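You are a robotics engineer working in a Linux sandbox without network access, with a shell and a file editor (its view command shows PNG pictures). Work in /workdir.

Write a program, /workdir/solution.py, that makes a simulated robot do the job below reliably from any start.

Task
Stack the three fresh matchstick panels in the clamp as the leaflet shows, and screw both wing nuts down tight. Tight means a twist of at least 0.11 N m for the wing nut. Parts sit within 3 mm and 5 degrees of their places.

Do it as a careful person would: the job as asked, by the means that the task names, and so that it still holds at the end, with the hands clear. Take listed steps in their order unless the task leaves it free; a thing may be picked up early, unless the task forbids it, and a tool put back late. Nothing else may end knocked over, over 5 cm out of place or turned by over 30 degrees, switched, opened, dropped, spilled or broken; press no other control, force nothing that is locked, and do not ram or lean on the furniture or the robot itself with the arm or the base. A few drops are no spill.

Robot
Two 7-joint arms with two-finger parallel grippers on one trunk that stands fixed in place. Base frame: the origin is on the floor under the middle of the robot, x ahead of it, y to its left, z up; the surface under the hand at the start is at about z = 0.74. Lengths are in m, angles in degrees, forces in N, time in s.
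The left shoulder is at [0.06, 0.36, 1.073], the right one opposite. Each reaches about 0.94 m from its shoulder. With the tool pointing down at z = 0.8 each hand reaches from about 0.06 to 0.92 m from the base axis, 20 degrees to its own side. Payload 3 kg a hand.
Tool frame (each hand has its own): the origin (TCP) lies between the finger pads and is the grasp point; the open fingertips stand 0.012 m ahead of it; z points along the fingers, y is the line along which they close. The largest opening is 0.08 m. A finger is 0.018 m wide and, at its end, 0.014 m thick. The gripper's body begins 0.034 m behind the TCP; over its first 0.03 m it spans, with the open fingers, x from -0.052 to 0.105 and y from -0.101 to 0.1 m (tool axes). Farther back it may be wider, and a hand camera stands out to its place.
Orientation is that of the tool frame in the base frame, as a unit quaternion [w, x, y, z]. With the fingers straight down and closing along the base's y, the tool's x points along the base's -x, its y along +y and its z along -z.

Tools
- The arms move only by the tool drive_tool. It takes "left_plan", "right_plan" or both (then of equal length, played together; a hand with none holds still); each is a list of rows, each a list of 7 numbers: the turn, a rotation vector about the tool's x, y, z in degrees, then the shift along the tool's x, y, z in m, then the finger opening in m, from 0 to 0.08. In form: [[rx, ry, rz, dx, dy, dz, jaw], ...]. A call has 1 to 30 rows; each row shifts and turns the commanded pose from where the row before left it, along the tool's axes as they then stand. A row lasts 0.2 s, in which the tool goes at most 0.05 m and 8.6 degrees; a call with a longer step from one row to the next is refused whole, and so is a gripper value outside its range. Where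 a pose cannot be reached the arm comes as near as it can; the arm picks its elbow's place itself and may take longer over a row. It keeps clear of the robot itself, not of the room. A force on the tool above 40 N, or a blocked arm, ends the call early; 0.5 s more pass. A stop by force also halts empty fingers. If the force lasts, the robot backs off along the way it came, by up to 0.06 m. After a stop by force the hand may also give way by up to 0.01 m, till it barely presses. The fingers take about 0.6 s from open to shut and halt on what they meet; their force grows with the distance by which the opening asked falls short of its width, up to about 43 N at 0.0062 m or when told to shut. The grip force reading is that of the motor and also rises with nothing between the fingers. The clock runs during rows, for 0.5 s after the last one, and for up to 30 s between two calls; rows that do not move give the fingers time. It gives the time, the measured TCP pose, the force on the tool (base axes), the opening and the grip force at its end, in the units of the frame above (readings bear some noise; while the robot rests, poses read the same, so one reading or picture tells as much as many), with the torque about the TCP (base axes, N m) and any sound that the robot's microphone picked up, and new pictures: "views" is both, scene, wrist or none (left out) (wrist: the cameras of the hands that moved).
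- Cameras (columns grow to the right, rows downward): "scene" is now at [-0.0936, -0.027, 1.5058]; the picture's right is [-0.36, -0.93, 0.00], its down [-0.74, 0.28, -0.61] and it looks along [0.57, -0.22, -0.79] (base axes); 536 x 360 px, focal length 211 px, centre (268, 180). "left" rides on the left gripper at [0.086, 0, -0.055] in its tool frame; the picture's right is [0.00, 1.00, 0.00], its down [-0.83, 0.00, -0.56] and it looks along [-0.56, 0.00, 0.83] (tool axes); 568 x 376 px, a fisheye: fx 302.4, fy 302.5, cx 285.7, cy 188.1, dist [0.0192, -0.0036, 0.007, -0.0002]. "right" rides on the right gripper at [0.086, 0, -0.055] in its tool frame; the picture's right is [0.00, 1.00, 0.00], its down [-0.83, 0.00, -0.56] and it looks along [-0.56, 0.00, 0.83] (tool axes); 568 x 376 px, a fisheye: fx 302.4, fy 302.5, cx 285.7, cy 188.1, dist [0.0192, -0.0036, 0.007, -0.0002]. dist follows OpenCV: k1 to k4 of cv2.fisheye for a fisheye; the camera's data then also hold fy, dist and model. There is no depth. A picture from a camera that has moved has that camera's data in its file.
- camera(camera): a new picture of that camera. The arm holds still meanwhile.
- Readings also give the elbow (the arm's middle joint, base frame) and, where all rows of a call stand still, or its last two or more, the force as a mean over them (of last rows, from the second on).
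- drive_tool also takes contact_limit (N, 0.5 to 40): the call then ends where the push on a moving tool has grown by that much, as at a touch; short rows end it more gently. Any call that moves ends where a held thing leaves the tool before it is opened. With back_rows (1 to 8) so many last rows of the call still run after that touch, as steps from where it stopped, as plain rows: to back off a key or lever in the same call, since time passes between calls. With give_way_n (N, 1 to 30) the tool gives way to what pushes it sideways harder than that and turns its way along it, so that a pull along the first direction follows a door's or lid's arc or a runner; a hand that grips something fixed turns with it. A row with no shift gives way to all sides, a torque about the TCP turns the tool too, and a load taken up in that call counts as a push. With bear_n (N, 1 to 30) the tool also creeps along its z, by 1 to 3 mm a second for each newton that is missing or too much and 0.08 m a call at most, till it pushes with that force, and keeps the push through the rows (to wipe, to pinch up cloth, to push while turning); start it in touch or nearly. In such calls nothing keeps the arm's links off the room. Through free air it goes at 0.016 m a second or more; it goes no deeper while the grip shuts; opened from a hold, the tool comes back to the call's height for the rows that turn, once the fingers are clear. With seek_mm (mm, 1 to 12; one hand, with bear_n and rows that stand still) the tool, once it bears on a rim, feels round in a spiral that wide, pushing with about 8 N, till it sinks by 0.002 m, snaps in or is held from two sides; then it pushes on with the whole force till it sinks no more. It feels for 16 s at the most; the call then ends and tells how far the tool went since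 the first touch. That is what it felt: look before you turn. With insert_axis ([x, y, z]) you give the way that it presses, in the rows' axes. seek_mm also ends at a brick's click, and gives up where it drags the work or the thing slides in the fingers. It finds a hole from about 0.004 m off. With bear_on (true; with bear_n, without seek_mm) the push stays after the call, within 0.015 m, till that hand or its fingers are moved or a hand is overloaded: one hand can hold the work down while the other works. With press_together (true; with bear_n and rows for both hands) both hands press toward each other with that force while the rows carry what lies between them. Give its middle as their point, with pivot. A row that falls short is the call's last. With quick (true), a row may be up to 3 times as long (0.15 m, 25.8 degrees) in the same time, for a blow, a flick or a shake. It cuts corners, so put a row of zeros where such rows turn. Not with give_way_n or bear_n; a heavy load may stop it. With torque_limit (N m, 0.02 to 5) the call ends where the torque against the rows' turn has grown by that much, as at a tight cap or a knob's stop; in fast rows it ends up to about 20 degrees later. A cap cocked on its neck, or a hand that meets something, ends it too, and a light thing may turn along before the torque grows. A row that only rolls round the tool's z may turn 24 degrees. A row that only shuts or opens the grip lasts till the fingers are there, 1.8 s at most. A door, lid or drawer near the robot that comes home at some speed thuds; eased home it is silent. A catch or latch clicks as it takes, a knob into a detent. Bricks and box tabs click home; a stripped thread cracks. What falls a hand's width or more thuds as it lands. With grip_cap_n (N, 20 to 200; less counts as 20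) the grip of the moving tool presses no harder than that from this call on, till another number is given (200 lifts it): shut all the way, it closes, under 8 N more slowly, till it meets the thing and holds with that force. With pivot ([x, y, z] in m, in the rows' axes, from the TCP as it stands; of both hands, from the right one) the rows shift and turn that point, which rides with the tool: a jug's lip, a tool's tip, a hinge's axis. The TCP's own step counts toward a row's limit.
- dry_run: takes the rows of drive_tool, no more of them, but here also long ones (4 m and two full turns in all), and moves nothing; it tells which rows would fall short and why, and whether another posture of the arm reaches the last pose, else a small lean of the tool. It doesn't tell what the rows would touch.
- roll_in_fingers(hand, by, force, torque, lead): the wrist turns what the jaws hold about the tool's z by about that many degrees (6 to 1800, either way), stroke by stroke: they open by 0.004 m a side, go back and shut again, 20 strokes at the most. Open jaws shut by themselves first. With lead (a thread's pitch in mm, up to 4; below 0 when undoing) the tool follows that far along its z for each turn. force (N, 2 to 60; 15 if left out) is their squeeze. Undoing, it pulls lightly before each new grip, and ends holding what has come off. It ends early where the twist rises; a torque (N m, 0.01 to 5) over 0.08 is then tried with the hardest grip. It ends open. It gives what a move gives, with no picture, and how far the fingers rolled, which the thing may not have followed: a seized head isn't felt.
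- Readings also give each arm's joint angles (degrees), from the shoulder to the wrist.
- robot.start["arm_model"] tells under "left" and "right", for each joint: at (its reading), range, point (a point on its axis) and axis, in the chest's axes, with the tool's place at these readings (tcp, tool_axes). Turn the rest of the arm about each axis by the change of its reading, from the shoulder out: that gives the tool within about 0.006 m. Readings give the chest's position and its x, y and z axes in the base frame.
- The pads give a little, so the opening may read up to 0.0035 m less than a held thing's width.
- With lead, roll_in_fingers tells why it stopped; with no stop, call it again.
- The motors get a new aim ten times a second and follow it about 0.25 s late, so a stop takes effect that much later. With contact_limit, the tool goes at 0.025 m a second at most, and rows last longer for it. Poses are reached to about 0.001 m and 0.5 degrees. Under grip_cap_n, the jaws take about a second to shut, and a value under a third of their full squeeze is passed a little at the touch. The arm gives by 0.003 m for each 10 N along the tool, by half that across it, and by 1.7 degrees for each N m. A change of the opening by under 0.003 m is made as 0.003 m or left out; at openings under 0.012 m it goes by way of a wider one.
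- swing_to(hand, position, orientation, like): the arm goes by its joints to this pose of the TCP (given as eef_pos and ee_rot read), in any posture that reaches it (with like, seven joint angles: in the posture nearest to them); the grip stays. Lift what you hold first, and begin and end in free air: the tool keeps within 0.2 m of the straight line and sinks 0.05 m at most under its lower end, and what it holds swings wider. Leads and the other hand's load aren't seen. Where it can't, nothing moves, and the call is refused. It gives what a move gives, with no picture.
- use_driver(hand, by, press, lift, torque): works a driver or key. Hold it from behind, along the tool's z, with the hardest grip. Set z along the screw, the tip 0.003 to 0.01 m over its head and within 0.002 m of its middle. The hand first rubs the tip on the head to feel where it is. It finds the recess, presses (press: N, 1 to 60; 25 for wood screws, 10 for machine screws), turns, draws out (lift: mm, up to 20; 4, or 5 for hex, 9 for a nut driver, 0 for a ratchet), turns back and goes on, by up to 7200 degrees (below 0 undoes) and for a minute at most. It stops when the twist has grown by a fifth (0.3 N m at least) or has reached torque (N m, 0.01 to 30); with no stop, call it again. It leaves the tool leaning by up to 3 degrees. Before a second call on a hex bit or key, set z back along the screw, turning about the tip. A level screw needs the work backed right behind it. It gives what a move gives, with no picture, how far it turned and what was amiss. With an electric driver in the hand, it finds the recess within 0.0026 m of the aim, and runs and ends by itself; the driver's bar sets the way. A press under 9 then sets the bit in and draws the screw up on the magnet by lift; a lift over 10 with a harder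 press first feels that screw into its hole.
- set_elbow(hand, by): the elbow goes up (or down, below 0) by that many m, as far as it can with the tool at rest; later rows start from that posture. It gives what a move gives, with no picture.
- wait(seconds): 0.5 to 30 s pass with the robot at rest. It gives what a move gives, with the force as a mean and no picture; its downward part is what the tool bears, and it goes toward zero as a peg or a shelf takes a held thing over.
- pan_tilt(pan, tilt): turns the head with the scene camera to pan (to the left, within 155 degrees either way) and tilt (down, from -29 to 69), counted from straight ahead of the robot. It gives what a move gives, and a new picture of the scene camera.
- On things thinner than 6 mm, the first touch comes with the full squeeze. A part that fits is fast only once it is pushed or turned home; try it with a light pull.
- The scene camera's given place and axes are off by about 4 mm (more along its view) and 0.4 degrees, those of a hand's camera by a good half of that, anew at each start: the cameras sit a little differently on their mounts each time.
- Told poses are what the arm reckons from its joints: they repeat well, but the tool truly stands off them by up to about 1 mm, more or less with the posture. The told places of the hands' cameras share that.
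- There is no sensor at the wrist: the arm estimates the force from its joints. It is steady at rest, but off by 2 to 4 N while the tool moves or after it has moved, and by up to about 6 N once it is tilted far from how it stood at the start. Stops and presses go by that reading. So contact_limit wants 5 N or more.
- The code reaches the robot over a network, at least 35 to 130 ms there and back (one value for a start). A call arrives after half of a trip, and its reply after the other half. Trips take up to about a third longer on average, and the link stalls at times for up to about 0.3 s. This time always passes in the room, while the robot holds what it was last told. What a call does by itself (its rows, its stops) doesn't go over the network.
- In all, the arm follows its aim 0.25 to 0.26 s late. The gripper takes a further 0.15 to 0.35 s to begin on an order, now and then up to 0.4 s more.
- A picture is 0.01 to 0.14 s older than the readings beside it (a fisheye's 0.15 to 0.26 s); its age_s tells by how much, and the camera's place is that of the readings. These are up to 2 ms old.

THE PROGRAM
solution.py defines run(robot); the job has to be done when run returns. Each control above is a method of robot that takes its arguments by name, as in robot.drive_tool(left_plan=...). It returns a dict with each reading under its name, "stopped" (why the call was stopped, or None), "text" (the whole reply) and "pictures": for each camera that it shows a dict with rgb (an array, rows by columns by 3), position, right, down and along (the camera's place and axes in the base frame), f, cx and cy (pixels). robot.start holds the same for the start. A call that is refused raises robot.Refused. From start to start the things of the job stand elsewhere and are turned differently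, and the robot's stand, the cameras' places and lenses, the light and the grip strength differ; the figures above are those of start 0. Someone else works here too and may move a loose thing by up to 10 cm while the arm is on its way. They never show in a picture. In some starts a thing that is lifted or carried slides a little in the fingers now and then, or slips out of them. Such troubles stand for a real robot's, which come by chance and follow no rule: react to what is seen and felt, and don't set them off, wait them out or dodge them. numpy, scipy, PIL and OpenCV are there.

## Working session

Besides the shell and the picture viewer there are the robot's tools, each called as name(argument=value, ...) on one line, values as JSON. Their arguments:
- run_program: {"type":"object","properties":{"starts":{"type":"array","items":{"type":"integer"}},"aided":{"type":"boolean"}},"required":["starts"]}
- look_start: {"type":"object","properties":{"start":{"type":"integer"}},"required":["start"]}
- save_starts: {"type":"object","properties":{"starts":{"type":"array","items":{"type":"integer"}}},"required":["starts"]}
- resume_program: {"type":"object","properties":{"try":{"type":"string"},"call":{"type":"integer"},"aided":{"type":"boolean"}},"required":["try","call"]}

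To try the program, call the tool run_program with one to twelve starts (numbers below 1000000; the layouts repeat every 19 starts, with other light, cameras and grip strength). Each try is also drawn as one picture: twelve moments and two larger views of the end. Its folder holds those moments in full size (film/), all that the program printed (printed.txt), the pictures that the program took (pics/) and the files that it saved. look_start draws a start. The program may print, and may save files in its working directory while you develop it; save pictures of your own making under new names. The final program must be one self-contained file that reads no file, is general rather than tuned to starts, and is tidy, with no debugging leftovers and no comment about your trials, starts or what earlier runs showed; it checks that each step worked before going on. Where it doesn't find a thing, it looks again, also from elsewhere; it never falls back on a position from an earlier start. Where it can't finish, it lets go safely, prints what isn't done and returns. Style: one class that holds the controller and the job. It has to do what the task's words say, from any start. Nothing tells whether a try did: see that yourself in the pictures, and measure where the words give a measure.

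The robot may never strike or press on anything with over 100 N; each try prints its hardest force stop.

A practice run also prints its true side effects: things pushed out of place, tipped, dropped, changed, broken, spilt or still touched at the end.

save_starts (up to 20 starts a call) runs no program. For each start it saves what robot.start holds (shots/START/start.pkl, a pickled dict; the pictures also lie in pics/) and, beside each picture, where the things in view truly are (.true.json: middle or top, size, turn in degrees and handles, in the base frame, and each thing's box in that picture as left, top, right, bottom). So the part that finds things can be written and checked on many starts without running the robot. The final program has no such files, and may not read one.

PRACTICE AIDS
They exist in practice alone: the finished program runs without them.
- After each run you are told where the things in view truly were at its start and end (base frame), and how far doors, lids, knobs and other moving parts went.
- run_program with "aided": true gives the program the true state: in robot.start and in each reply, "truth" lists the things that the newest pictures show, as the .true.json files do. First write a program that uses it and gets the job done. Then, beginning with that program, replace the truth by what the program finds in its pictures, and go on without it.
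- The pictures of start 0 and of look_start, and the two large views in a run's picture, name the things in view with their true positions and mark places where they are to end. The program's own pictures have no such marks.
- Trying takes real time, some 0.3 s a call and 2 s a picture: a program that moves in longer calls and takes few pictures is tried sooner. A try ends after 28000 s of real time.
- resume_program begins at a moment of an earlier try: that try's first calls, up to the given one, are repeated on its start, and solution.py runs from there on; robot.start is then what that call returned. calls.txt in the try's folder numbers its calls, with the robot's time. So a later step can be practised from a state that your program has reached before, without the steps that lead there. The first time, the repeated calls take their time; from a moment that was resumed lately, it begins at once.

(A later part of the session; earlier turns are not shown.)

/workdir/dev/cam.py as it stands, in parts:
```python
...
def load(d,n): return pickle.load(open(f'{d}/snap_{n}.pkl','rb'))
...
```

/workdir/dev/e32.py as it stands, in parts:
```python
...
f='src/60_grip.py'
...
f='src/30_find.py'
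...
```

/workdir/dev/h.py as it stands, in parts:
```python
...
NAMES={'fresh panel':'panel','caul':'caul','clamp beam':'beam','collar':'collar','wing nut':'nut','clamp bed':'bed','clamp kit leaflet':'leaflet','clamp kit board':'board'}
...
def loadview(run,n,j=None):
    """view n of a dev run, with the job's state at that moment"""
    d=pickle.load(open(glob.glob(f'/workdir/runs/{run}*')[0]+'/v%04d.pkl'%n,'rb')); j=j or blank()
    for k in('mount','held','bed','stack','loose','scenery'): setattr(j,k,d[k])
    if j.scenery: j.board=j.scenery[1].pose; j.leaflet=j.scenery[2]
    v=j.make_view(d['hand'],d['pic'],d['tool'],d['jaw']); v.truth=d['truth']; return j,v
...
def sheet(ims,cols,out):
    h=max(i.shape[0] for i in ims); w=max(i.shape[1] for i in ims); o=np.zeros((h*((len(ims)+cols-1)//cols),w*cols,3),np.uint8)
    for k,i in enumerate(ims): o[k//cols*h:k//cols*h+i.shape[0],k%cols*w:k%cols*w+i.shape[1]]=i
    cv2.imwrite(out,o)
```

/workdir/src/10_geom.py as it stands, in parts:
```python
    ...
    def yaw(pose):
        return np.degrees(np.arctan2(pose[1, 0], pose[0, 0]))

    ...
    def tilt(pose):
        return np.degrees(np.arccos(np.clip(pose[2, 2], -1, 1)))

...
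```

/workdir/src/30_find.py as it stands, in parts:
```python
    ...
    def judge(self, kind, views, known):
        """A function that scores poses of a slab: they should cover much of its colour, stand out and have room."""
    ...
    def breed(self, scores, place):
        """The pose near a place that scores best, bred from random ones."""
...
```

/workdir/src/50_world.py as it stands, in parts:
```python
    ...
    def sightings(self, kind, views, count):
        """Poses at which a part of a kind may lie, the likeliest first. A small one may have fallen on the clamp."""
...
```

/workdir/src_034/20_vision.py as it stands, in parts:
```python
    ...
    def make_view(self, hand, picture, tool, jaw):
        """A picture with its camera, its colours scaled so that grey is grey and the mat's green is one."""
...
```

```bash
cd /workdir; cat src/60_grip.py
```

```text
    # ---------------------------------------------------------------- picking up and putting down

    def handles(self, thing):
        """Where a part can be gripped: the tool's axes at the middle of the grip, in the part's frame.

        depth is how far the fingertips go below that middle, play how much higher they may stay.
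        """
        def handle(cost, at, spin, width, depth, play, roll=0):
            pose = self.pose(x=roll) @ self.pose(z=spin) @ self.pose(at) @ DOWN
            return SimpleNamespace(cost=cost, pose=pose, width=width, depth=depth, play=play)

        length, width, height = SIZE[thing.kind]
        if thing.kind in SLABS:
            ways = [(0, width, height / 2 - 0.0015, height - 0.0045, 0)] * int(abs(thing.pose[2, 1]) < 0.77)
            ways += [(0.009, height, 0.003, 0.008, -90 * np.sign(thing.pose[2, 1]))] * int(abs(thing.pose[2, 1]) > 0.57)
            return [handle(abs(off - 0.012) / 0.012, (-off, 0, up), spin, *way)
                    for off in (0.012, 0.006, 0.022, -0.01, -0.03, 0.04, -0.05, 0.055, -0.07, 0.07)
                    for up, *way in ways for spin in (0, 180) if abs(off) < length / 2 - 0.01]
        if thing.kind == "collar":
            return [handle(0, (0, 0, 0), spin, width, 0.003, 0.004) for spin in range(0, 360, 15)]
        return ([handle(abs(off) / 15, (0, 0, -0.005), spin + off, width, 0.003, 0.004)
                 for spin in (0, 180) for off in (0, -15, 15)]
                + [handle(1, (0, 0, 0.0065), spin, length, 0.006, 0.006) for spin in (90, 270)])

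    def approaches(self, thing, handle):
        """Tool poses that close on a handle, square to it or not, with their costs and how they are pitched to it."""
        frame, slab = thing.pose @ handle.pose, thing.kind in SLABS
        x, y, z = frame[:3, 1]
        heading, slope = np.degrees(np.arctan2(-x, y)), np.degrees(np.arcsin(z))
        upright = np.linalg.inv(self.pose(x=slope, z=heading)) @ frame @ DOWN
        own = np.degrees(np.arctan2(upright[0, 2], upright[2, 2]))
        leans = {own, own / 2, 0} if slab else {own, 0, -15, 15, -25, 25, 40}
        rolls = {slope, 0, -10, 10} | ({-20, 20, -30, 30} if thing.askew else set())
        for lean, roll, aside in itertools.product(leans, rolls, (0,) if slab else (0, -0.003, 0.003, -0.006, 0.006)):
            if abs(slope) > 32 + 30 * slab or abs(roll) > 20 + 15 * slab or abs(slope - roll) > 42 or abs(lean) > 45:
                continue
            tool = self.pose(frame[:3, 3], x=roll, z=heading) @ self.pose(y=lean) @ DOWN @ self.pose((aside, 0, -TIP))
            if lean == own and roll == slope:
                tool = tool @ self.pose((0, 0, handle.depth))
            else:
                tool[2, 3] -= handle.depth + handle.width / 2 * max(abs(z) - np.sin(np.radians(abs(roll))), 0)
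            pitch = (lean - own + 180) % 360 - 180
            cost = (handle.cost + abs(roll - slope) / 8 + abs(roll) / 20 + abs(lean) / 20 + abs(aside) / 0.002
                    + min(abs(pitch), 45) / 10 + max(pitch - 85, -pitch - 55, 0) / 5)
            body = self.apply(np.linalg.inv(thing.pose) @ tool, self.body)
            if not (slab and (np.abs(body) < np.array(SIZE[thing.kind]) / 2 + 0.004).all(axis=1).any()):
                yield tool, cost, pitch

    def reliefs(self, things):
        """Height maps with the least margin that a hand needs, and with wider ones."""
        return [self.relief(margin, things) for margin in (0.002, 0.006, 0.012)]

    def grips(self, thing, maps):
        """The ways to grip a loose part that keep the hand over the first of some height maps, with their costs."""
        for handle in self.handles(thing):
            for (tool, cost, pitch), spare in itertools.product(self.approaches(thing, handle), (0.022, 0.01)):
                opening = handle.width + spare
                rise = max(0.0005 - self.room(maps[0], tool, opening), 0)
                if rise <= handle.play:
                    pose = self.moved(tool, (0, 0, rise))
                    cramped = (spare < 0.02) + sum(self.room(wide, pose, opening) < 0 for wide in maps[1:])
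                    yield SimpleNamespace(cost=cost + rise / 0.004 + 1.5 * cramped, pose=pose, opening=opening,
                                          handle=handle, pitch=pitch)

    def in_fingers(self, hand, thing, grip, tool):
        """How a part comes to sit in the fingers, which centre it, and square it unless they span a slab's width."""
        frame = np.linalg.inv(tool) @ thing.pose @ grip.handle.pose
        if thing.kind in ROUND or grip.handle.width < SIZE[thing.kind][1]:
            frame = self.pose(frame[:3, 3], y=-grip.pitch)
        pose = self.moved(frame, (0, -frame[1, 3], 0)) @ np.linalg.inv(grip.handle.pose)
        return SimpleNamespace(kind=thing.kind, hand=hand, pose=pose, width=grip.handle.width, askew=thing.askew)

    def hand_for(self, thing):
        return "left" if thing.pose[1, 3] > 0.5 * self.bed.pose[1, 3] + 0.03 else "right"

    def choose_grip(self, thing, hand):
        """The best hand and grip for a part; one that also serves to put it on the stack is much preferred."""
        options = []
        heights = self.relief(0.002, self.stack)
        for grip in self.grips(thing, self.reliefs([other for other in self.stack + self.loose if other is not thing])):
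            for user in SIDE:
                if self.in_reach(user, grip.pose):
                    cost = grip.cost + (user != hand) + abs(self.twist(user, grip.pose)) / 200
                    options.append([cost + self.chance.uniform(0, 0.7 * self.setbacks), user, grip])
        options.sort(key=lambda option: option[0])
        for option in options[:80]:
            _, user, grip = option
            place = self.place_for(self.in_fingers(user, thing, grip, grip.pose), heights)
            option[0] -= 6 + min(place.room, 0) / 0.003 if place else 0
        for _, user, grip in sorted(options, key=lambda option: option[0])[:12]:
            if self.can_reach(user, grip.pose):
                return user, grip
        self.shove(thing)
        raise InterruptedError(f"there was no room to grip the {thing.kind}")

    def grip_cost(self, thing, maps):
        """The cost of the best grip on a part, 30 at the most."""
        return min([30] + [grip.cost for grip in self.grips(thing, maps) for hand in SIDE
                           if self.in_reach(hand, grip.pose)])

    def pusher(self, thing, frame, opening, way, maps):
        """The hand that can push a part farthest on a way along a frame's x, and its poses, the first one clear of it."""
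        backs = []
        for pose in way[::-1]:
            x, y, z = self.apply(np.linalg.inv(frame) @ pose, self.models[thing.kind].points).T
            lane = np.abs(np.abs(y) - opening / 2) < 0.014
            backs.insert(0, x[lane].min())
        top, bottom, best = z[lane & (x < backs[0] + 0.012)].max(), frame[2, 3] + z.min(), (None, [])
        shifts = np.outer([0] + [back - backs[0] + 0.011 for back in backs[1:]], frame[:3, 0])
        for aside, lean, spin in itertools.product((0, -0.006, 0.006, -0.012, 0.012), (0, 6, -6, 12, -12, 20, -20, 30),
                                                   range(0, 360, 180 if opening else 90)):
            tool = frame @ self.pose((backs[0] - 0.022, aside, top - 0.003), y=lean, z=spin) @ DOWN
            tool = tool @ self.pose((0, 0, -TIP))
            room = self.room(maps[0], tool, opening)
            tool[2, 3] -= np.clip(min(room, self.apply(tool, self.finger)[:, 2].min() - bottom) - 0.002, 0, 0.007)
            for hand in SIDE if room > 0.0005 and len(best[1]) < len(way) else ():
                poses = list(itertools.takewhile(
                    lambda pose: self.in_reach(hand, pose) and self.room(maps[1], pose, opening) > 0,
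                    (self.moved(tool, shift) for shift in shifts)))
                best = (hand, poses) if len(poses) > len(best[1]) else best
        return best

    def strokes(self, thing, others):
        """The pushes on a part that there is room for; small parts on the way are pushed along.

        Open fingers on a slab's side also turn it square to them.
        """
        firm = [other for other in others if other.kind in SLABS or self.over_bed(other.pose)]
        flat, maps = self.relief(0, firm), (self.relief(0.002, [*others, thing]), self.relief(0.002, firm))
        ways = [(side, 0, 0) for side in range(0, 360, 180 if thing.kind in SLABS else 30)]
        if thing.kind in SLABS:
            ways += [(side + turn, turn, 0.06) for side in (90, 270) for turn in (0, -12, 12, -24, 24)]

        def blocked(pose):
            return np.sum(self.above(flat, self.apply(pose, self.models[thing.kind].points)) < -0.003)

        most, least = blocked(thing.pose) + 3, min(self.inset(thing.pose) - 0.01, 0.01)
        for side, turn, opening in ways:
            frame = self.pose(thing.pose[:3, 3], z=side + self.yaw((thing if thing.kind in SLABS else self.bed).pose))
            way = list(itertools.takewhile(
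                lambda pose: blocked(pose) < most and self.inset(pose) > least,
                (self.moved(thing.pose, 0.008 * k * frame[:3, 0], (0, 0, turn * min(k, 1))) for k in range(33))))
            hand, poses = self.pusher(thing, frame, opening, way, maps)
            for k in {min(k, len(poses) - 1) for k in (1, 2, 4, 6, 9, 13, 18, 24, 32) if len(poses) > 1}:
                yield SimpleNamespace(hand=hand, opening=opening, first=poses[0], last=poses[k], cost=2 + 0.16 * k,
                                      end=self.thing(thing.kind, way[k], thing.askew))

    def shove_plans(self, thing):
        """Ways to push a part, in one stroke or two, the ones first that leave it easiest to grip."""
        others = [other for other in self.stack + self.loose if other is not thing]
        maps, plans, seen = self.reliefs(others), [], set()

        def rate(strokes):
            pose = strokes[-1].end.pose
            key = (*np.round(pose[:2, 3] / 0.012), round(self.yaw(pose) / 10))
            if key not in seen:
                seen.add(key)
                cost = self.grip_cost(strokes[-1].end, maps) + sum(stroke.cost for stroke in strokes)
                plans.append((cost + self.chance.uniform(0, self.setbacks), strokes))

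        for stroke in self.strokes(thing, others):
            rate([stroke])
        for _, (first,) in sorted(plans, key=lambda plan: plan[0]):
            if not thing.askew and min(cost for cost, _ in plans) > 14 + self.setbacks and len(plans) < 600:
                for second in self.strokes(first.end, others):
                    rate([first, second])
        return [strokes for _, strokes in sorted(plans, key=lambda plan: plan[0])]

    def shove(self, thing):
        """Push a part that can't be gripped away from what it lies against, to where it can."""
        plans = (strokes for strokes in self.shove_plans(thing)[:12] if self.can_reach(strokes[0].hand, strokes[0].first))
        for stroke in next(plans, []):
            hand = stroke.hand
            self.set_jaw(hand, stroke.opening, grip_cap_n=GRIP[0])
            self.travel(hand, stroke.first)
            self.expect(self.lower(hand, stroke.first) < 0.003, f"the hand met something beside the {thing.kind}")
            done = self.play(hand, self.rows(hand, [stroke.last], 0.005), contact_limit=10)
            back = (stroke.first - stroke.last)[:3, 3]
            self.play(hand, self.rows(hand, [self.moved(self.tool(hand), 0.008 * back / np.linalg.norm(back))]))
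            self.expect(done, f"the {thing.kind} is stuck")
            thing.pose = stroke.end.pose

    def pick(self, thing):
        """Look at a part, grip it and lift it."""
        hand, kind = self.hand_for(thing), thing.kind
        self.examine(hand, thing)
        hand, grip = self.choose_grip(thing, hand)
        self.set_jaw(hand, grip.opening)
        self.travel(hand, self.moved(grip.pose, (0, 0, 0.05)))
        view = self.look(hand)
        if not thing.askew and self.in_sight(view, thing.pose[None, :3, 3], self.hiders(self.stack, 0.008))[0]:
            pose, share = self.fit(kind, thing.pose, [view], (0.003, 0.003, 0, 0, 0, 3),
                                   hiders=self.hiders([self.bed, *self.stack]))
            self.expect(share > 0.25 and np.linalg.norm((pose - thing.pose)[:3, 3]) < 0.004, f"the {kind} has moved")
        self.expect(self.lower(hand, grip.pose) < 0.004, f"the hand met something on its way to the {kind}")
        held = self.in_fingers(hand, thing, grip, self.tool(hand))
        self.set_jaw(hand, 0, grip_cap_n=GRIP[kind in SLABS])
        error = self.width(hand) - held.width
        self.expect(self.width(hand) > EMPTY if thing.askew else -0.005 < error < 0.003, f"the fingers missed the {kind}")
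        self.loose = [other for other in self.loose if other is not thing]
        self.held = held
        self.rise(hand, 0.02)

    def free_spots(self, held):
        """Tool poses that lay a held part on the board or on risers, as upright as can be and easy to take again.

        A slab that is held on its edge is leaned over, so that it falls flat. A round part that is too far
        over to be set upright is laid on its side.
        """
        slab = held.kind in SLABS
        x, y, z = held.pose[:3, 2]
        roll = 30 * (np.sign(y * z) or 1) * (slab and abs(y) > 0.7)
        pitch = np.degrees(np.arctan(held.pose[2, 0] / held.pose[0, 0]) if slab else np.arctan2(x, -z))
        near, wide, flat = self.relief(0.004), self.relief(0.02 + 0.02 * bool(roll)), self.relief(0)
        points = self.models[held.kind].points
        spots = self.apply(self.board, self.box(np.arange(-0.38, 0.39, 0.02), np.arange(-0.12, 0.13, 0.02), [0]))
        local = np.abs(self.apply(np.linalg.inv(self.bed.pose), spots))
        spots = spots[np.hypot((local[:, 0] - STUD_X).clip(0), local[:, 1]) > 0.13]
        away = np.linalg.norm(spots - self.tool(held.hand)[:3, 3], axis=1)
        spots = spots[np.argsort(away + self.chance.uniform(0, 0.1 * self.setbacks, len(spots)))]
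        places = list(itertools.product(spots, (0, 90, 270, 180) if slab else range(0, 360, 30)))
        if slab and abs(y) < 0.25:
            risers = [thing.pose[:3, 3] for thing in self.scenery if thing.kind == "risers"]
            places[:0] = itertools.product(risers, (0, 180))
        for share in (1, 0.8, 0.5):
            angle = share * np.clip(pitch, -30, 60)
            if not slab and abs(pitch - angle) > 45:
                angle = np.clip(pitch - 90 * np.sign(pitch), -30, 60)
            lean = self.pose(x=roll) @ self.pose(y=angle) @ DOWN
            for spot, turn in places:
                tool = self.pose(z=turn + self.yaw(self.bed.pose) - self.yaw(lean @ held.pose)) @ lean
                part = self.apply(tool @ held.pose, points)
                shift = spot - (*part.mean(axis=0)[:2], part[:, 2].min())
                tool, floor = self.moved(tool, shift), (part + shift) * (1, 1, 0) + spot * (0, 0, 1)
                if self.above(wide, floor).min() < -0.001 or self.above(flat, floor).max() > spot[2] - MAT + 0.001:
                    continue
                drop = max(0.001 - self.room(near, tool, held.width + 0.014), 0)
                if drop < 0.008 and self.in_reach(held.hand, tool):
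                    pose = self.pose(spot + (0, 0, SIZE[held.kind][2] / 2), z=self.yaw(tool @ held.pose))
                    yield self.moved(tool, (0, 0, drop or -0.002)), self.thing(held.kind, pose)

    def serves(self, thing):
        """Whether there is an easy grip on a part that takes it straight to the stack."""
        heights, maps = self.relief(0.002, self.stack), self.reliefs(self.stack + self.loose)
        return any(self.in_reach(hand, self.moved(grip.pose, (0.015, 0, 0)))
                   and self.place_for(self.in_fingers(hand, thing, grip, grip.pose), heights)
                   for grip in self.grips(thing, maps) if grip.cost < 2 for hand in SIDE)

    def put_down(self):
        """Lay the held part on a free spot of the board, setting it upright if it lay on its side."""
        held, hand = self.held, self.held.hand
        spots = list(itertools.islice(self.free_spots(held), 100))
        for tool, thing in itertools.chain((spot for spot in spots if self.serves(spot[1])), spots):
            if self.can_reach(hand, tool):
                self.travel(hand, tool)
                self.lower(hand, tool)
                self.release(0.014)
                return self.loose.append(thing)
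        raise RuntimeError(f"there is no room to put the {held.kind} down")

    def release(self, spare=0.011):
        hand, width, self.held = self.held.hand, self.held.width, None
        self.set_jaw(hand, width + spare)
        self.rise(hand, 0.03)
```

```bash
cd /workdir; cat src/70_job.py; cat dev/wrap.py
```

```text
    # ---------------------------------------------------------------- stacking

    def seats(self, kind):
        """Where a part of a kind belongs next: its pose on the stack, or on each stud that lacks one."""
        below = ORDER[:max(ORDER.index(kind), len(self.stack) if kind in SLABS else 0)]
        level = sum(SIZE[other][2] / (2 if other == "collar" else 1) for other in below) + SIZE[kind][2] / 2
        if kind in SLABS:
            return [self.bed.pose @ self.pose((0, 0, level), z=turn) for turn in ((0,) if kind == "panel" else (0, 180))]
        seats = [self.bed.pose @ self.pose((side * STUD_X, 0, level)) for side in (-1, 1)]
        return [seat for seat in seats if all(np.linalg.norm((thing.pose - seat)[:3, 3]) > 0.006 for thing in self.stack)]

    def place_for(self, held, heights):
        """How a held part goes on the stack: its seat, the tool's pose and the hand's room. None if it doesn't."""
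        if held.kind == "nut" and held.width > SIZE["nut"][1]:
            return None
        pose = held.pose
        if held.kind in ROUND:
            if self.tilt(DOWN @ pose) > 12:
                return None
            pose = DOWN @ self.pose((DOWN @ pose)[:3, 3], z=self.yaw(DOWN @ pose))
        for seat in sorted(self.seats(held.kind), key=lambda seat: SIDE[held.hand] * seat[1, 3]):
            if held.kind in ROUND:
                turn = 90 * (held.kind == "nut") - self.twist(held.hand, seat @ np.linalg.inv(pose))
                seat = self.moved(seat, turn=(0, 0, turn))
            tool = seat @ np.linalg.inv(pose)
            if self.tilt(tool @ DOWN) < 20 and self.in_reach(held.hand, tool):
                room = self.room(heights, tool, held.width + 0.011)
                if room > -0.008:
                    return SimpleNamespace(seat=seat, tool=tool, room=room)
        return None

    def put_on(self):
        """Put the held part on the stack, feeling for the studs, and let go of it."""
        held, hand = self.held, self.held.hand
        nudges = [(0, 0, 0), (0, 0, 0), (1.2, 0, 0), (-1.2, 0, 0), (0, 1.2, 0), (0, -1.2, 0), (0, 0, 0.7), (0, 0, -0.7),
                  (1.2, 1.2, 0), (-1.2, -1.2, 0), (-1.2, 1.2, 0), (1.2, -1.2, 0)]
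        for attempt, (x, y, turn) in enumerate(nudges if held.kind in SLABS else [(0, 0, 0)] * 2):
            if attempt in (0, 1, 6):
                self.view_bed()
                place = self.place_for(held, self.relief(0.002, self.stack))
                self.expect(place, f"the {held.kind} sits badly in the fingers")
            level = place.tool[2, 3]
            climb = BED + STUD_TOP - place.seat[2, 3] + SIZE[held.kind][2] / 2
            entry = self.moved(place.tool, (x / 1000, y / 1000, climb + 0.004), (0, 0, turn))
            if attempt in (0, 1, 6):
                self.travel(hand, entry)
                self.expect(self.lower(hand, entry) < 0.003, "something lies on the studs")
            self.settle(hand, entry, 0.0005 if held.kind in SLABS else 0.002)
            self.sink(hand, level - min(place.room, 0.003))
            if held.kind in ROUND and self.tool(hand)[2, 3] > level + 0.008:
                self.play(hand, [[0] * 6] * 3, bear_n=5, seek_mm=5)
            short = self.tool(hand)[2, 3] - level
            if held.kind == "nut" and 0.003 < climb - short < 0.011:
                self.held, centred = None, self.moved(held.pose, (0, -held.pose[1, 3], 0))
                return self.note_on_stud(hand, self.tool(hand) @ centred, place.seat)
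            if held.kind != "nut" and short + min(place.room, 0) < 0.003 and self.lies_level():
                self.release()
                self.stack.append(self.thing(held.kind, place.seat))
                return None
            self.sink(hand, entry[2, 3])
        raise InterruptedError(f"the {held.kind} didn't go down on the stack")

    def lies_level(self):
        """Whether the held part came down level, and didn't catch and tip in the fingers."""
        view = self.look(self.held.hand)
        pose, share = self.fit_held(view)
        return share < 0.4 or self.tilt(pose) < (4 if self.held.kind in SLABS else 15)

    # ---------------------------------------------------------------- screwing

    def grip_nut(self, nut):
        """Grip a nut on its stud by the hub, with the wrist wound back for half a turn."""
        hand = nut.hand
        grip = nut.pose @ self.pose((0, 0, 0.005)) @ DOWN
        twist = TWIST_RANGE - (TWIST_RANGE - self.twist(hand, grip)) % 180
        grip = self.twisted(hand, grip, twist)
        self.set_jaw(hand, 0.056)
        if np.linalg.norm((self.tool(hand) - grip)[:3, 3]) < 0.015:
            self.play(hand, self.rows(hand, [self.twisted(hand, grip, self.twist(hand, self.tool(hand)))]))
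            turn = twist - self.twist(hand, self.tool(hand))
            self.play(hand, [[0, 0, -turn / 9, 0, 0, 0]] * 9)
        else:
            self.travel(hand, grip)
            self.expect(self.lower(hand, grip) < 0.003, "the hand met something on its way to a nut")
        self.settle(hand, grip, 0.002)
        self.set_jaw(hand, 0, grip_cap_n=GRIP[0])
        self.expect(0.014 < self.width(hand) < 0.022, "the nut isn't between the fingers")

    def note_on_stud(self, hand, pose, seat):
        """Note that a nut sits on its stud and wants tightening."""
        nut = self.thing("nut", self.pose(pose[:3, 3], z=self.yaw(pose)))
        nut.hand, nut.level, nut.rounds = hand, seat[2, 3] - 0.0015, 0
        self.stack.append(nut)
        self.slack.append(nut)

    def find_on_stud(self, nut):
        """Measure a nut on its stud again; if it isn't there, it counts as loose."""
        place = nut.pose[:3, 3]
        pose = self.orient("nut", place, self.look_over(nut.hand, place), self.hiders([self.bed, self.stack[5]]))
        if pose is None or np.linalg.norm(pose[:2, 3] - place[:2]) > 0.006:
            self.stack, self.slack = ([other for other in things if other is not nut] for things in (self.stack, self.slack))
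            raise InterruptedError("a nut has come off its stud")
        nut.pose = self.pose((*place[:2], max(pose[2, 3], nut.level)), z=self.yaw(pose))

    def tighten(self, nut):
        """Turn a nut down by half turns till it is tight. While it is high up, it is pressed to start the thread.

        A nut eases off while the other one is slack, so they are tried in turn till one of them hardly moves.
        """
        hand, turned = nut.hand, 0.0
        if self.setbacks or nut.rounds:
            self.find_on_stud(nut)
        for stroke in range(20):
            self.grip_nut(nut)
            start = self.twist(hand, self.tool(hand))
            count = int(min(start + TWIST_RANGE - 15, 180) / 12)
            fall = min(nut.pose[2, 3] - nut.level, LEAD / 30 * count)
            if stroke < 2 and nut.pose[2, 3] > nut.level + 0.004:
                self.play(hand, [[0, 0, 12, 0, 0, 0]] * count, bear_n=6)
                tight = False
            else:
                ran = self.play(hand, [[0, 0, 12, 0, 0, fall / count]] * count, torque_limit=0.35)
                tight = not ran and self.resists(hand)
            turn = self.twist(hand, self.tool(hand)) - start + WING_PLAY * tight
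            nut.pose, turned = self.moved(nut.pose, (0, 0, -fall), (0, 0, turn)), turned - turn
            if tight:
                self.set_jaw(hand, 0.056)
                self.rise(hand, 0.03)
                self.expect(nut.pose[2, 3] < nut.level + 0.003, "a nut binds before it is down")
                nut.rounds += 1
                again = turned > 25 and nut.rounds < 4
                self.slack = [other for other in self.stack if again and other.kind == "nut" and other is not nut]
                return
        raise InterruptedError("a nut doesn't come tight")

    def resists(self, hand):
        """Turn the gripped nut on a little, and tell whether it bears the full twist."""
        for _ in range(5):
            self.play(hand, [[0, 0, 3, 0, 0, 0]])
            if self.state[hand + "_torque"][2] > TIGHT:
                self.play(hand, [[0] * 6] * 3)
                if self.state[hand + "_torque"][2] > TIGHT:
                    return True
        return False

    # ---------------------------------------------------------------- the job

    def claim(self):
        """Count the next part as stacked if it has fallen into its place."""
        for thing in [thing for thing in self.loose if thing.kind in ORDER[len(self.stack):][:1]]:
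            pose = thing.pose
            for seat in self.seats(thing.kind):
                (*aside, over), turn = self.gap(seat, pose)
                square = np.linalg.norm(turn) < 4 if thing.kind in SLABS else self.tilt(pose) < 15
                if np.hypot(*aside) < 0.004 and square and (abs(over) < 0.003 or thing.kind == "nut"):
                    self.loose = [other for other in self.loose if other is not thing]
                    if thing.kind == "nut":
                        return self.note_on_stud(self.hand_for(thing), pose, seat)
                    return self.stack.append(self.thing(thing.kind, seat))
        return None

    def in_the_way(self, thing):
        """Whether a part lies on the bed, or where it couldn't be gripped beside the full stack."""
        if self.over_bed(thing.pose) or thing.kind in ("panel", "caul") or len(self.stack) > ORDER.index("beam"):
            return self.over_bed(thing.pose)
        full = [self.thing("beam", self.seats("beam")[0]), *[self.thing("nut", seat) for seat in self.seats("nut")]]
        others = full + [other for other in self.loose if other is not thing and other.kind in ROUND]
        return self.grip_cost(thing, self.reliefs(others)) >= 7

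    def make_room(self):
        """Look over the table, lay slabs flat that are askew, and move parts away that are in the way."""
        for _ in range(3):
            self.survey()
            self.claim()
            askew = [thing for thing in self.loose if thing.askew]
            if not askew:
                break
            self.pick(max(askew, key=lambda thing: thing.pose[2, 3]))
            self.put_down()
        for thing in list(self.loose):
            if self.in_the_way(thing):
                self.pick(thing)
                self.put_down()

    def add(self, kind):
        """Bring the next part of the stack, regripping it on the board where its first grip doesn't serve."""
        for _ in range(5):
            things = [thing for thing in self.loose if thing.kind == kind]
            self.expect(things, f"no {kind} was found")
            self.pick(things[-1])
            if self.place_for(self.held, self.relief(0.002, self.stack)):
                return self.put_on()
            self.put_down()
        raise InterruptedError(f"the {kind} doesn't come to lie well")

    def advance(self):
        if self.slack:
            self.tighten(self.slack[-1])
        elif len(self.stack) < len(ORDER):
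            self.add(ORDER[len(self.stack)])

    def left_to_do(self):
        return ["tightening a nut"] * len(self.slack) + [f"putting on a {kind}" for kind in ORDER[len(self.stack):]]

    def let_go(self):
        """Put down what is still held, open both hands and lift them off the work."""
        if self.held:
            self.state = self.robot.wait(seconds=1)
            self.held.width = self.width(self.held.hand)
            if self.held.width > EMPTY:
                self.put_down()
            self.held = None
        for hand in SIDE:
            if self.tool(hand)[2, 3] < 0.93:
                if self.width(hand) > EMPTY:
                    self.set_jaw(hand, self.width(hand) + 0.01)
                self.rise(hand, 0.95 - self.tool(hand)[2, 3])

    def insist(self):
        """Do the next step; after a setback, let go, look over the table again and try once more."""
        for self.setbacks in range(12):
            try:
                if self.setbacks:
                    self.let_go()
                if self.setbacks or not self.bed:
                    self.make_room()
                return self.advance()
            except (InterruptedError, ValueError, self.robot.Refused) as trouble:
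                print(f"Setback: {trouble}.")
        raise RuntimeError("too many setbacks")

    def run(self):
        try:
            while self.left_to_do():
                self.insist()
            print("The stack is clamped and both wing nuts are tight.")
        except RuntimeError as trouble:
            print(f"Stopped: {trouble}. Not done: {', '.join(self.left_to_do())}.")
        for step, *arguments in ((self.let_go,), (self.park, "left"), (self.park, "right")):
            try:
                step(*arguments)
            except (InterruptedError, RuntimeError, self.robot.Refused) as trouble:
                print(f"While clearing the hands: {trouble}.")


def run(robot):
    ClampJob(robot).run()


# ======== development wrapper
import sys as _sys, time as _t, pickle as _p, traceback as _tb
np.set_printoptions(suppress=True,linewidth=200,precision=1)
_N={'fresh panel':'panel','caul':'caul','clamp beam':'beam','collar':'collar','wing nut':'nut','clamp bed':'bed','clamp kit leaflet':'leaflet','clamp kit board':'board'}
class _Robot:
    def __init__(s,r): s.r=r; s.start=r.start; s.Refused=r.Refused; s.n=0; s.truth=[]; s.log=open('log.txt','w'); s.notes=open('notes.txt','w'); s.t0=_t.time(); s.pics=0
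    def __getattr__(s,name):
        def call(**k):
            out=getattr(s.r,name)(**k); s.n+=1
            if name=='camera': s.pics+=1
            if out.get('truth') is not None: s.truth=out['truth']
            h=next((h for h in SIDE if h+'_plan' in k),None)
            if name=='drive_tool':
                print(s.n,h[0],len(k[h+'_plan']),{a:b for a,b in k.items() if 'plan' not in a},out[h+'_eef_pos'],'F',out[h+'_wrist_force'],'T',out[h+'_torque'],'w',out[h+'_gripper_width'],'j',np.round(out[h+'_joint angles']).astype(int)[[0,1,2,6]],out['clock'],out['stopped'] or '',[l for l in out['text'].split('\n') if 'sound' in l or 'heard' in l or 'micro' in l] or '',file=s.log,flush=True)
            elif name in('swing_to','set_elbow'): print(s.n,name,k['hand'],out[k['hand']+'_joint angles'],out[k['hand']+'_elbow'],out['clock'],out['stopped'],file=s.log,flush=True)
            else: print(s.n,name,out['text'][:150].replace('\n',' ') if name=='dry_run' else s.pics,file=s.log,flush=True)
            return out
        return call
class Dev(ClampJob):
    def say(s,*a): print('[%d]'%s.robot.n,*a,file=s.robot.notes,flush=True); print('   >>',*a,file=s.robot.log,flush=True)
    def let_go(s):
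        if _sys.exc_info()[0] is None and getattr(s,'tb',None): print(s.tb); s.tb=None
        super().let_go()
    def make_room(s):
        try: super().make_room()
        except ValueError: s.tb=_tb.format_exc(); raise
    def advance(s):
        try: super().advance()
        except ValueError: s.tb=_tb.format_exc(); raise
    def expect(s,c,t):
        if not c: s.say('FAIL',t,'share %.2f'%getattr(s,'share',0))
        super().expect(c,t)
    def err(s,kind,pose):
        T=[t for t in s.robot.truth if _N.get(t['name'])==kind]
        d='%s (%.0f %.0f %.0f) y%.1f t%.0f'%(kind,*(pose[:3,3]*1e3),s.yaw(pose),s.tilt(pose))
        if not T: return d
        t=min(T,key=lambda t:np.linalg.norm(pose[:2,3]-t['centre'][:2]))
        return d+' err %s y%.1f truetilt %s'%((pose[:3,3]-t['centre'])*1e3,(s.yaw(pose)-t['yaw']+90)%180-90,t['tilt'])
    def look(s,hand):
        v=super().look(hand); v.n=s.robot.n
        _p.dump(dict(hand=hand,pic=v.lens,tool=v.tool,jaw=s.width(hand),mount=s.mount,truth=s.robot.truth,held=s.held,bed=s.bed,stack=s.stack,loose=s.loose,scenery=s.scenery),open('v%04d.pkl'%v.n,'wb')); return v
    def take_stock(s,views):
        super().take_stock(views); s.say('stock',', '.join('%s(%.0f %.0f %.0f y%.0f t%.0f)'%(t.kind[:3]+'*'*t.askew,*(t.pose[:3,3]*1e3),s.yaw(t.pose),s.tilt(t.pose)) for t in s.loose))
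    def examine(s,hand,thing):
        super().examine(hand,thing); s.say('examined',hand[0],s.err(thing.kind,thing.pose),'score %.2f'%s.score)
    def measure(s,*a):
        r=super().measure(*a); s.score=r[1]; print('      measure',a[0],a[1][:3,3]*1e3,'%.2f'%r[1],None if r[0] is None else r[0][:3,3]*1e3,file=s.robot.log); return r
    def fit(s,kind,*a,**k):
        r=super().fit(kind,*a,**k); s.share=r[1]; s.top=max(getattr(s,'top',0),r[1]); return r
    def choose_grip(s,thing,hand):
        h,g=super().choose_grip(thing,hand); s.say('grip',h[0],'cost %.1f w%.0f open%.0f pitch%.0f lean%.0f twist%.0f z%.1f'%(g.cost,g.handle.width*1e3,g.opening*1e3,g.pitch,s.tilt(g.pose@DOWN),s.twist(h,g.pose),g.pose[2,3]*1e3)); return h,g
    def lower(s,hand,goal,**k):
        print('      lower; last share %.2f'%s.share,file=s.robot.log); return super().lower(hand,goal,**k)
    def measure_held(s,view):
        p=s.held.pose; s.top=0
        try: super().measure_held(view)
        finally:
            a=s.gap(p,s.held.pose); s.note=getattr(s,'note','')+' held %s %s %.2f'%(a[0]*1e3,np.round(a[1]).astype(int),s.top)
            T=[t for t in s.robot.truth if _N.get(t['name'])==s.held.kind and t['centre'][2]>0.85]
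            if T: s.note+=' e%s'%(((view.tool@s.held.pose)[:3,3]-T[0]['centre'])@view.tool[:3,:3]*1e3)
    def view_bed(s):
        s.note=''; p=s.bed.pose
        try: super().view_bed()
        finally: a=s.gap(p,s.bed.pose); s.say(s.note,'bed',a[0]*1e3,'%.2f'%a[1][2],'%.2f'%s.share)
    def sink(s,hand,level,*a,**k):
        r=super().sink(hand,level,*a,**k)
        if r>0.005: s.say('sink short %.1f at %.1f'%(r*1e3,s.tool(hand)[2,3]*1e3))
        return r
    def put_down(s):
        super().put_down(); s.say('put down',s.err(s.loose[-1].kind,s.loose[-1].pose))
    def resists(s,hand):
        n=s.robot.n; r=super().resists(hand); s.say('resists',r,s.robot.n-n,'steps z %.1f w %.1f'%(s.tool(hand)[2,3]*1e3,s.width(hand)*1e3),s.state[hand+'_torque'][2]); return r
    def find_on_stud(s,nut):
        super().find_on_stud(nut); s.say('on stud',s.err('nut',nut.pose))
    def fit_held(s,view):
        r=super().fit_held(view); s.last=r; return r
    def lies_level(s):
        r=super().lies_level(); s.say('level',r,'tilt %.1f share %.2f'%(s.tilt(s.last[0]),s.last[1]),s.err(s.held.kind,s.last[0])); return r
    def shove(s,thing):
        B=np.linalg.inv(s.bed.pose); d=lambda p:'(%.0f %.0f y%.0f)'%(*(B@p)[:2,3]*1e3,(s.yaw(B@p)+90)%180-90); a=d(thing.pose); n=s.robot.n
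        try: super().shove(thing)
        finally: s.say('shove',thing.kind,a,'->',d(thing.pose),s.robot.n-n,'calls')
    def claim(s):
        n=len(s.stack); super().claim()
        if len(s.stack)>n: s.say('claimed',s.err(s.stack[-1].kind,s.stack[-1].pose))
    def insist(s):
        s.say('==',s.left_to_do()[0],'t',s.state['clock'],'real %.0f'%(_t.time()-s.robot.t0)); 
        _p.dump({k:v for k,v in s.__dict__.items() if k in('mount','gain','jaw','board','leaflet','bed','scenery','loose','stack','slack','surveys')},open('state%04d.pkl'%s.robot.n,'wb'))
        return super().insist()
def run(robot):
    t=_t.time(); j=Dev(_Robot(robot))
    try: j.run()
    except Exception: print(_tb.format_exc())
    print('calls',j.robot.n,'pics',j.robot.pics,'real %.0f'%(_t.time()-t))
```

```bash
cd /workdir; head -20 runs/037_start14/notes.txt | cut -c1-400; ls runs/037_start14 | head -20; cat dev/t35.py dev/t30.py dev/t13.py dev/h.py; ls data | head -30
```

```text
[0] stages [0, 1, 3, 5, 7, 8, 9]
[0] == putting on a panel t 0.0 real 0
[34] stock bea*(609 -417 821 y166 t45), cau(483 -360 767 y90 t0), cau(393 -360 767 y90 t0), pan(563 115 766 y-90 t0), pan(473 115 766 y-90 t0), pan(383 116 766 y-89 t0), nut(587 -181 762 y176 t0), nut(609 -53 762 y126 t0), col(608 -110 758 y2 t0), col(313 158 745 y95 t0)
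[41] examined r beam (608 -417 821) y167.2 t45 err [-20.6  -0.7  60.9] y-4.8 truetilt 7 score 0.53
[42] grip r cost 2.5 w42 open64 pitch0 lean45 twist131 z832.4
[47] FAIL the fingers missed the beam share 0.13
[75] stock bea*(633 -401 859 y50 t76), cau(394 -360 767 y90 t0), cau(484 -359 767 y90 t0), pan(384 115 766 y-90 t0), pan(564 115 766 y-90 t0), pan(474 115 766 y-90 t0), nut(588 -181 762 y177 t0), nut(610 -52 762 y-50 t0), col(609 -110 758 y-171 t0), col(312 158 745 y95 t0)
[80] FAIL the beam isn't where it was share 0.01
[106] stock bea*(608 -428 849 y163 t71), cau(394 -359 767 y90 t0), cau(484 -359 767 y90 t0), pan(384 115 766 y-90 t0), pan(565 116 766 y-90 t0), pan(474 115 766 y-91 t0), nut(588 -180 762 y177 t0), nut(610 -52 762 y130 t0), col(609 -110 758 y-77 t0), col(313 158 745 y97 t0)
[111] FAIL the beam isn't where it was share 0.07
[137] stock bea*(605 -416 854 y162 t86), cau(394 -359 767 y90 t0), cau(484 -359 767 y90 t0), pan(564 116 766 y-90 t0), pan(384 115 766 y-90 t0), pan(473 115 766 y-90 t0), nut(588 -181 762 y-4 t0), nut(610 -53 762 y130 t0), col(609 -110 758 y-30 t0), col(312 158 745 y-2 t0)
[142] FAIL the beam isn't where it was share 0.02
[168] stock bea*(615 -408 830 y177 t42), cau(394 -360 767 y90 t0), cau(484 -360 767 y90 t0), pan(564 115 766 y-90 t0), pan(384 115 766 y-90 t0), pan(473 115 766 y-90 t0), nut(588 -181 762 y-3 t0), nut(610 -53 762 y-50 t0), col(609 -110 758 y-123 t0), col(312 158 745 y48 t0)
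[173] examined r beam (615 -408 830) y177.1 t43 err [-13.9   8.5  69.6] y5.1 truetilt 7 score 0.41
[174] grip r cost 2.8 w42 open64 pitch0 lean43 twist-45 z828.9
[178] sink short 40.1 at 869.0
[178] FAIL the hand met something on its way to the beam share 0.15
[207] stock bea*(607 -432 836 y-24 t68), cau(394 -359 767 y90 t0), cau(484 -359 767 y90 t0), pan(384 115 766 y-90 t0), pan(563 116 766 y-90 t0), pan(474 115 766 y-91 t0), nut(588 -181 762 y178 t0), nut(611 -53 762 y131 t0), col(609 -110 758 y93 t0), col(312 158 745 y-1 t0)
[212] examined r beam (608 -432 836) y-24.1 t68 err [-21.2 -16.4  75.7] y-16.1 truetilt 7 score 0.46
[213] grip r cost 6.3 w18 open40 pitch24 lean26 twist-83 z832.3
calls.txt
film
film.png
log.txt
notes.txt
pics
printed.txt
solution.py
state0000.pkl
v0004.pkl
v0006.pkl
v0010.pkl
v0012.pkl
v0014.pkl
v0016.pkl
v0018.pkl
v0020.pkl
v0023.pkl
v0029.pkl
v0032.pkl
from t30 import *
# take_stock on stored surveys: t35.py RUN:N0:N1 ...
for a in sys.argv[1:]:
    r,x,y=a.split(':'); j,V=views(r,int(x),int(y)); U=V if len(V)!=13 else V[:6]+[V[k] for k in (6,7,9,11,12)]; j.surveys=2
    j.stack=[t for t in j.stack if t.pose[1,3]<0.5]
    T={}
    for v in V:
        for t in v.truth:
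            if NAMES.get(t['name']) in ORDER: T[(t['name'],*np.round(t['centre'],2))]=t
    LOG=[]; br=j.breed; lf=j.lies_flat; m0=j.measure
    def breed(sc,p): r=br(sc,p); LOG.append('b%.0f'%(100*sc(r[None])[0]*j.on_work_area(r[:3,3],0.08))); return r
    def flat(kind,p,v):
        x=j.judge(kind,v,j.stack+j.loose)(p[None])[0]
        if x>0.05: LOG.append('%s%.0f'%(kind[0].upper(),100*x))
        return lf(kind,p,v)
    def meas(kind,g,*a):
        r=m0(kind,g,*a)
        if kind in ROUND and r[1]>0.3 and min(np.linalg.norm(r[0][:3,3]-x['centre']) for x in T.values() if NAMES[x['name']]==kind)>0.008: LOG.append('F%s%.0f%s'%(kind[0],r[1]*100,'B'*j.over_bed(r[0])))
        return r
    j.breed=breed; j.lies_flat=flat; j.measure=meas; t0=time.time(); j.take_stock(U); out=[]
    for t in j.loose:
        q=min([x for x in T.values() if NAMES[x['name']]==t.kind],key=lambda x:np.linalg.norm(t.pose[:3,3]-x['centre']))
        d=(t.pose[:3,3]-q['centre'])*1e3; out.append('%s%s %.0f/%.0f'%(t.kind[:3],'*'*t.askew,np.hypot(*d[:2]),d[2])+(' t%.0f/%s'%(j.tilt(t.pose),q['tilt']) if j.tilt(t.pose)>1 or q['tilt'] not in(0,180) else ''))
    print(a,len(j.stack)+len(j.loose),', '.join(out),'|',' '.join(LOG),'%.0fs'%(time.time()-t0),flush=True)
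from h import *
# close views after a drop: t30.py RUN:N0:N1 ...
import os,re
def views(run,a,b):
    d=glob.glob(f'/workdir/runs/{run}')[0]; ns=sorted(int(f[1:5]) for f in os.listdir(d) if re.match(r'v\d+.pkl',f)); ns=[n for n in ns if a<n<=b]
    j=blank(); V=[]
    for n in ns:
        dd=pickle.load(open(d+'/v%04d.pkl'%n,'rb'))
        for k in('mount','held','bed','stack','loose','scenery'): setattr(j,k,dd[k])
        j.board=j.scenery[1].pose; j.leaflet=j.scenery[2]
        v=j.make_view(dd['hand'],dd['pic'],dd['tool'],dd['jaw']); v.truth=dd['truth']; v.n=n; V.append(v)
    return j,V
def crop(j,v,at,r=110,sc=1.5):
    c=j.project(v,np.array(at)).astype(int); im=np.clip(v.image*110,0,255).astype(np.uint8)[:,:,::-1]
    im=cv2.copyMakeBorder(im,r*2,r*2,r*2,r*2,cv2.BORDER_CONSTANT); return cv2.resize(im[c[1]+r:c[1]+3*r,c[0]+r:c[0]+3*r],None,fx=sc,fy=sc,interpolation=cv2.INTER_CUBIC)
if __name__=='__main__':
    ims=[]
    for a in sys.argv[1:]:
        r,x,y=a.split(':'); j,V=views(r,int(x),int(y))
        ims+=[crop(j,v,j.bed.pose[:3,3]+(0,0,.02),130,1.2) for v in V[-7::2]]
    sheet(ims,4,'/workdir/dev/a.png')
from h import *
for s in map(int,sys.argv[1:]):
    j,V,things=loadset(s); S=[v for v in V if v.tag=='survey']; t0=time.time()
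    B={h:[v for v in V if v.hand==h and v.tag=='bed'] for h in HANDS}
    j.look_from=lambda h,p:B[h].pop(0); j.surveys=1
    LOG=[]; m0=j.measure
    def m(kind,guess,*a):
        r=m0(kind,guess,*a); d=min(np.linalg.norm((x[1]-(guess if r[0] is None else r[0]))[:2,3]) for x in things if x[0]==kind); LOG.append((kind,d<0.008,r[1])); return r
    j.measure=m
    j.find_clamp(S); j.take_stock(S); t1=time.time()
    out=[]
    for t in j.loose+[j.bed,j.scenery[1]]:
        q=min([x for x in things if x[0]==t.kind],key=lambda x:np.linalg.norm((x[1]-t.pose)[:3,3]))
        out.append('%s %.0f/%.0f'%(t.kind[:2],np.linalg.norm((q[1]-t.pose)[:2,3])*1e3,(t.pose-q[1])[2,3]*1e3)+('t%.0f'%j.tilt(t.pose) if j.tilt(t.pose)>.1 else '')+('y%.0f'%j.yaw(t.pose) if t.kind=='panel' and abs(j.yaw(t.pose)+90)>1 else ''))
    full=[j.thing("beam", j.seats("beam")[0]), *[j.thing("nut", seat) for seat in j.seats("nut")]]
    g=[]
    for t in j.loose:
        if t.kind in ROUND+('beam',):
            o=full+[x for x in j.loose if x is not t and x.kind in ROUND]
            g.append('%s %.1f'%(t.kind[:2],min([x.cost for x in j.grips(t,o) for h in HANDS if j.in_reach(h,x.pose)],default=99)))
    print(s,len(j.loose),len(j.scenery),' '.join(out),'|',' '.join('%s %.2f/%.2f'%(k[:2],min([l[2] for l in LOG if l[0]==k and l[1]],default=0),max([l[2] for l in LOG if l[0]==k and not l[1]],default=0)) for k in SLABS+ROUND),'%.0fs %.0fs'%(t1-t0,time.time()-t1))
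import sys,pickle,glob,time,numpy as np,cv2
from scipy.spatial.transform import Rotation as Rot
np.set_printoptions(suppress=True,linewidth=220,precision=2)
exec(compile(''.join(open(f).read() for f in sorted(glob.glob('/workdir/src/*.py'))),'main','exec'))
HANDS=tuple(SIDE)
NAMES={'fresh panel':'panel','caul':'caul','clamp beam':'beam','collar':'collar','wing nut':'nut','clamp bed':'bed','clamp kit leaflet':'leaflet','clamp kit board':'board'}
def blank(): return ClampJob(SimpleNamespace(start={}))
def tool(pos,q):
    T=np.eye(4); T[:3,:3]=Rot.from_quat([q[1],q[2],q[3],q[0]]).as_matrix(); T[:3,3]=pos; return T
def loadset(s):
    d=pickle.load(open(f'/workdir/data/{s}.pkl','rb')); j=blank(); V=[]; T={}
    for v in d['views']:
        w=j.make_view(v['hand'],v['pic'],tool(v['pos'],v['rot']),v['jaw']); w.tag=v['tag']; V.append(w)
        for t in v['truth']: T[(t['name'],round(t['centre'][0],2),round(t['centre'][1],2))]=t
    for t in d['start']['truth']: T[(t['name'],round(t['centre'][0],2),round(t['centre'][1],2))]=t
    things=[]
    for t in T.values():
        k=NAMES.get(t['name'])
        if k:
            c=np.array(t['centre'],float)
            if k=='bed': c[2]=BED
            if k=='panel': c[2]=RISER+0.00375
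            if k in('collar','nut') and t['tilt'] in(0,180): c[2]=t['foot_top_z'][0]+SIZE[k][2]/2
            things.append((k,j.pose(c,z=t['yaw']),t))
    return j,V,things
def loadview(run,n,j=None):
    """view n of a dev run, with the job's state at that moment"""
    d=pickle.load(open(glob.glob(f'/workdir/runs/{run}*')[0]+'/v%04d.pkl'%n,'rb')); j=j or blank()
    for k in('mount','held','bed','stack','loose','scenery'): setattr(j,k,d[k])
    if j.scenery: j.board=j.scenery[1].pose; j.leaflet=j.scenery[2]
    v=j.make_view(d['hand'],d['pic'],d['tool'],d['jaw']); v.truth=d['truth']; return j,v
def overlay(j,m,pose,sc=3,crop=True,pad=20):
    v=m.view; im=np.clip(v.image*110,0,255).astype(np.uint8)[:,:,::-1]
    px=j.project(v,j.apply(pose,m.points))
    lo=np.maximum(px.min(0)-pad,0).astype(int); hi=(px.max(0)+pad).astype(int)
    if not crop: lo=np.array([0,0]); hi=np.array([568,376])
    im=im[lo[1]:hi[1],lo[0]:hi[0]]
    if sc>20: sc=sc/max(im.shape[:2])
    im=cv2.resize(im,None,fx=sc,fy=sc,interpolation=cv2.INTER_CUBIC)
    for p,f,w,o in zip(px,m.found,m.weight,m.outline):
        a=tuple(np.round((p-lo+.5)*sc-.5).astype(int)); b=tuple(np.round((f-lo+.5)*sc-.5).astype(int))
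        if w>0.1: cv2.line(im,a,b,(0,0,255),1)
        cv2.circle(im,a,1,((0,255,0) if o else (255,255,0)) if w>0.25 else (255,0,255),-1)
    return im
def sheet(ims,cols,out):
    h=max(i.shape[0] for i in ims); w=max(i.shape[1] for i in ims); o=np.zeros((h*((len(ims)+cols-1)//cols),w*cols,3),np.uint8)
    for k,i in enumerate(ims): o[k//cols*h:k//cols*h+i.shape[0],k%cols*w:k%cols*w+i.shape[1]]=i
    cv2.imwrite(out,o)
0.pkl
1.pkl
10.pkl
11.pkl
12.pkl
13.pkl
14.pkl
15.pkl
16.pkl
17.pkl
2.pkl
3.pkl
4.pkl
5.pkl
6.pkl
7.pkl
8.pkl
9.pkl
```

```bash
cd /workdir/dev; cat > t50.py <<'E'
from t30 import *
r,x,y=sys.argv[1].split(':'); kind=sys.argv[2]
d=glob.glob(f'/workdir/runs/{r}')[0]; ns=sorted(int(f[1:5]) for f in os.listdir(d) if re.match(r'v\d+.pkl',f))
j,_=loadview(r,[n for n in ns if n>int(y)][0]); V=[]
for n in ns:
    if int(x)<n<=int(y):
        dd=pickle.load(open(d+'/v%04d.pkl'%n,'rb')); v=j.make_view(dd['hand'],dd['pic'],dd['tool'],dd['jaw']); v.truth=dd['truth']; V.append(v)
V=V[:6]; j.loose=[]; j.surveys=1
T=[t for v in V for t in v.truth if NAMES.get(t['name'])==kind][0]; print({k:T[k] for k in T if k in('centre','yaw','tilt','foot_top_z')})
sc=j.judge(kind,V,[])
for p in j.sightings(kind,V,5): print(p[:3,3]*1e3,'%.0f %.1f %.2f'%(j.yaw(p),j.tilt(p),sc(p[None])[0]))
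for k in range(3):
    p=j.breed(sc,np.array(T['centre'])); print('bred',p[:3,3]*1e3,'%.0f %.1f %.2f'%(j.yaw(p),j.tilt(p),sc(p[None])[0]))
sheet([cv2.resize(np.clip(v.image*110,0,255).astype(np.uint8)[:,:,::-1],None,fx=.8,fy=.8) for v in V[2:]],2,'a.png')
E
OMP_NUM_THREADS=1 python3 t50.py 037_start14:0:34 beam
```

```text
{'centre': [0.629, -0.416, 0.76], 'yaw': -8.0, 'tilt': 7, 'foot_top_z': [0.74, 0.781]}
[ 629.12 -415.31  759.55] 172 6.9 0.19
[ 645.3  -399.74  771.  ] 20 0.0 -0.54
[ 532.24 -401.55  771.  ] -8 0.0 -0.16
[ 652.44 -442.88  759.86] 138 0.7 -0.37
[ 551.65 -372.63  771.  ] 148 0.0 -0.29
bred [ 607.06 -417.66  830.73] -14 117.5 0.46
bred [ 606.79 -417.51  829.23] 166 117.6 0.46
bred [ 606.78 -417.66  832.12] 166 62.8 0.46
```

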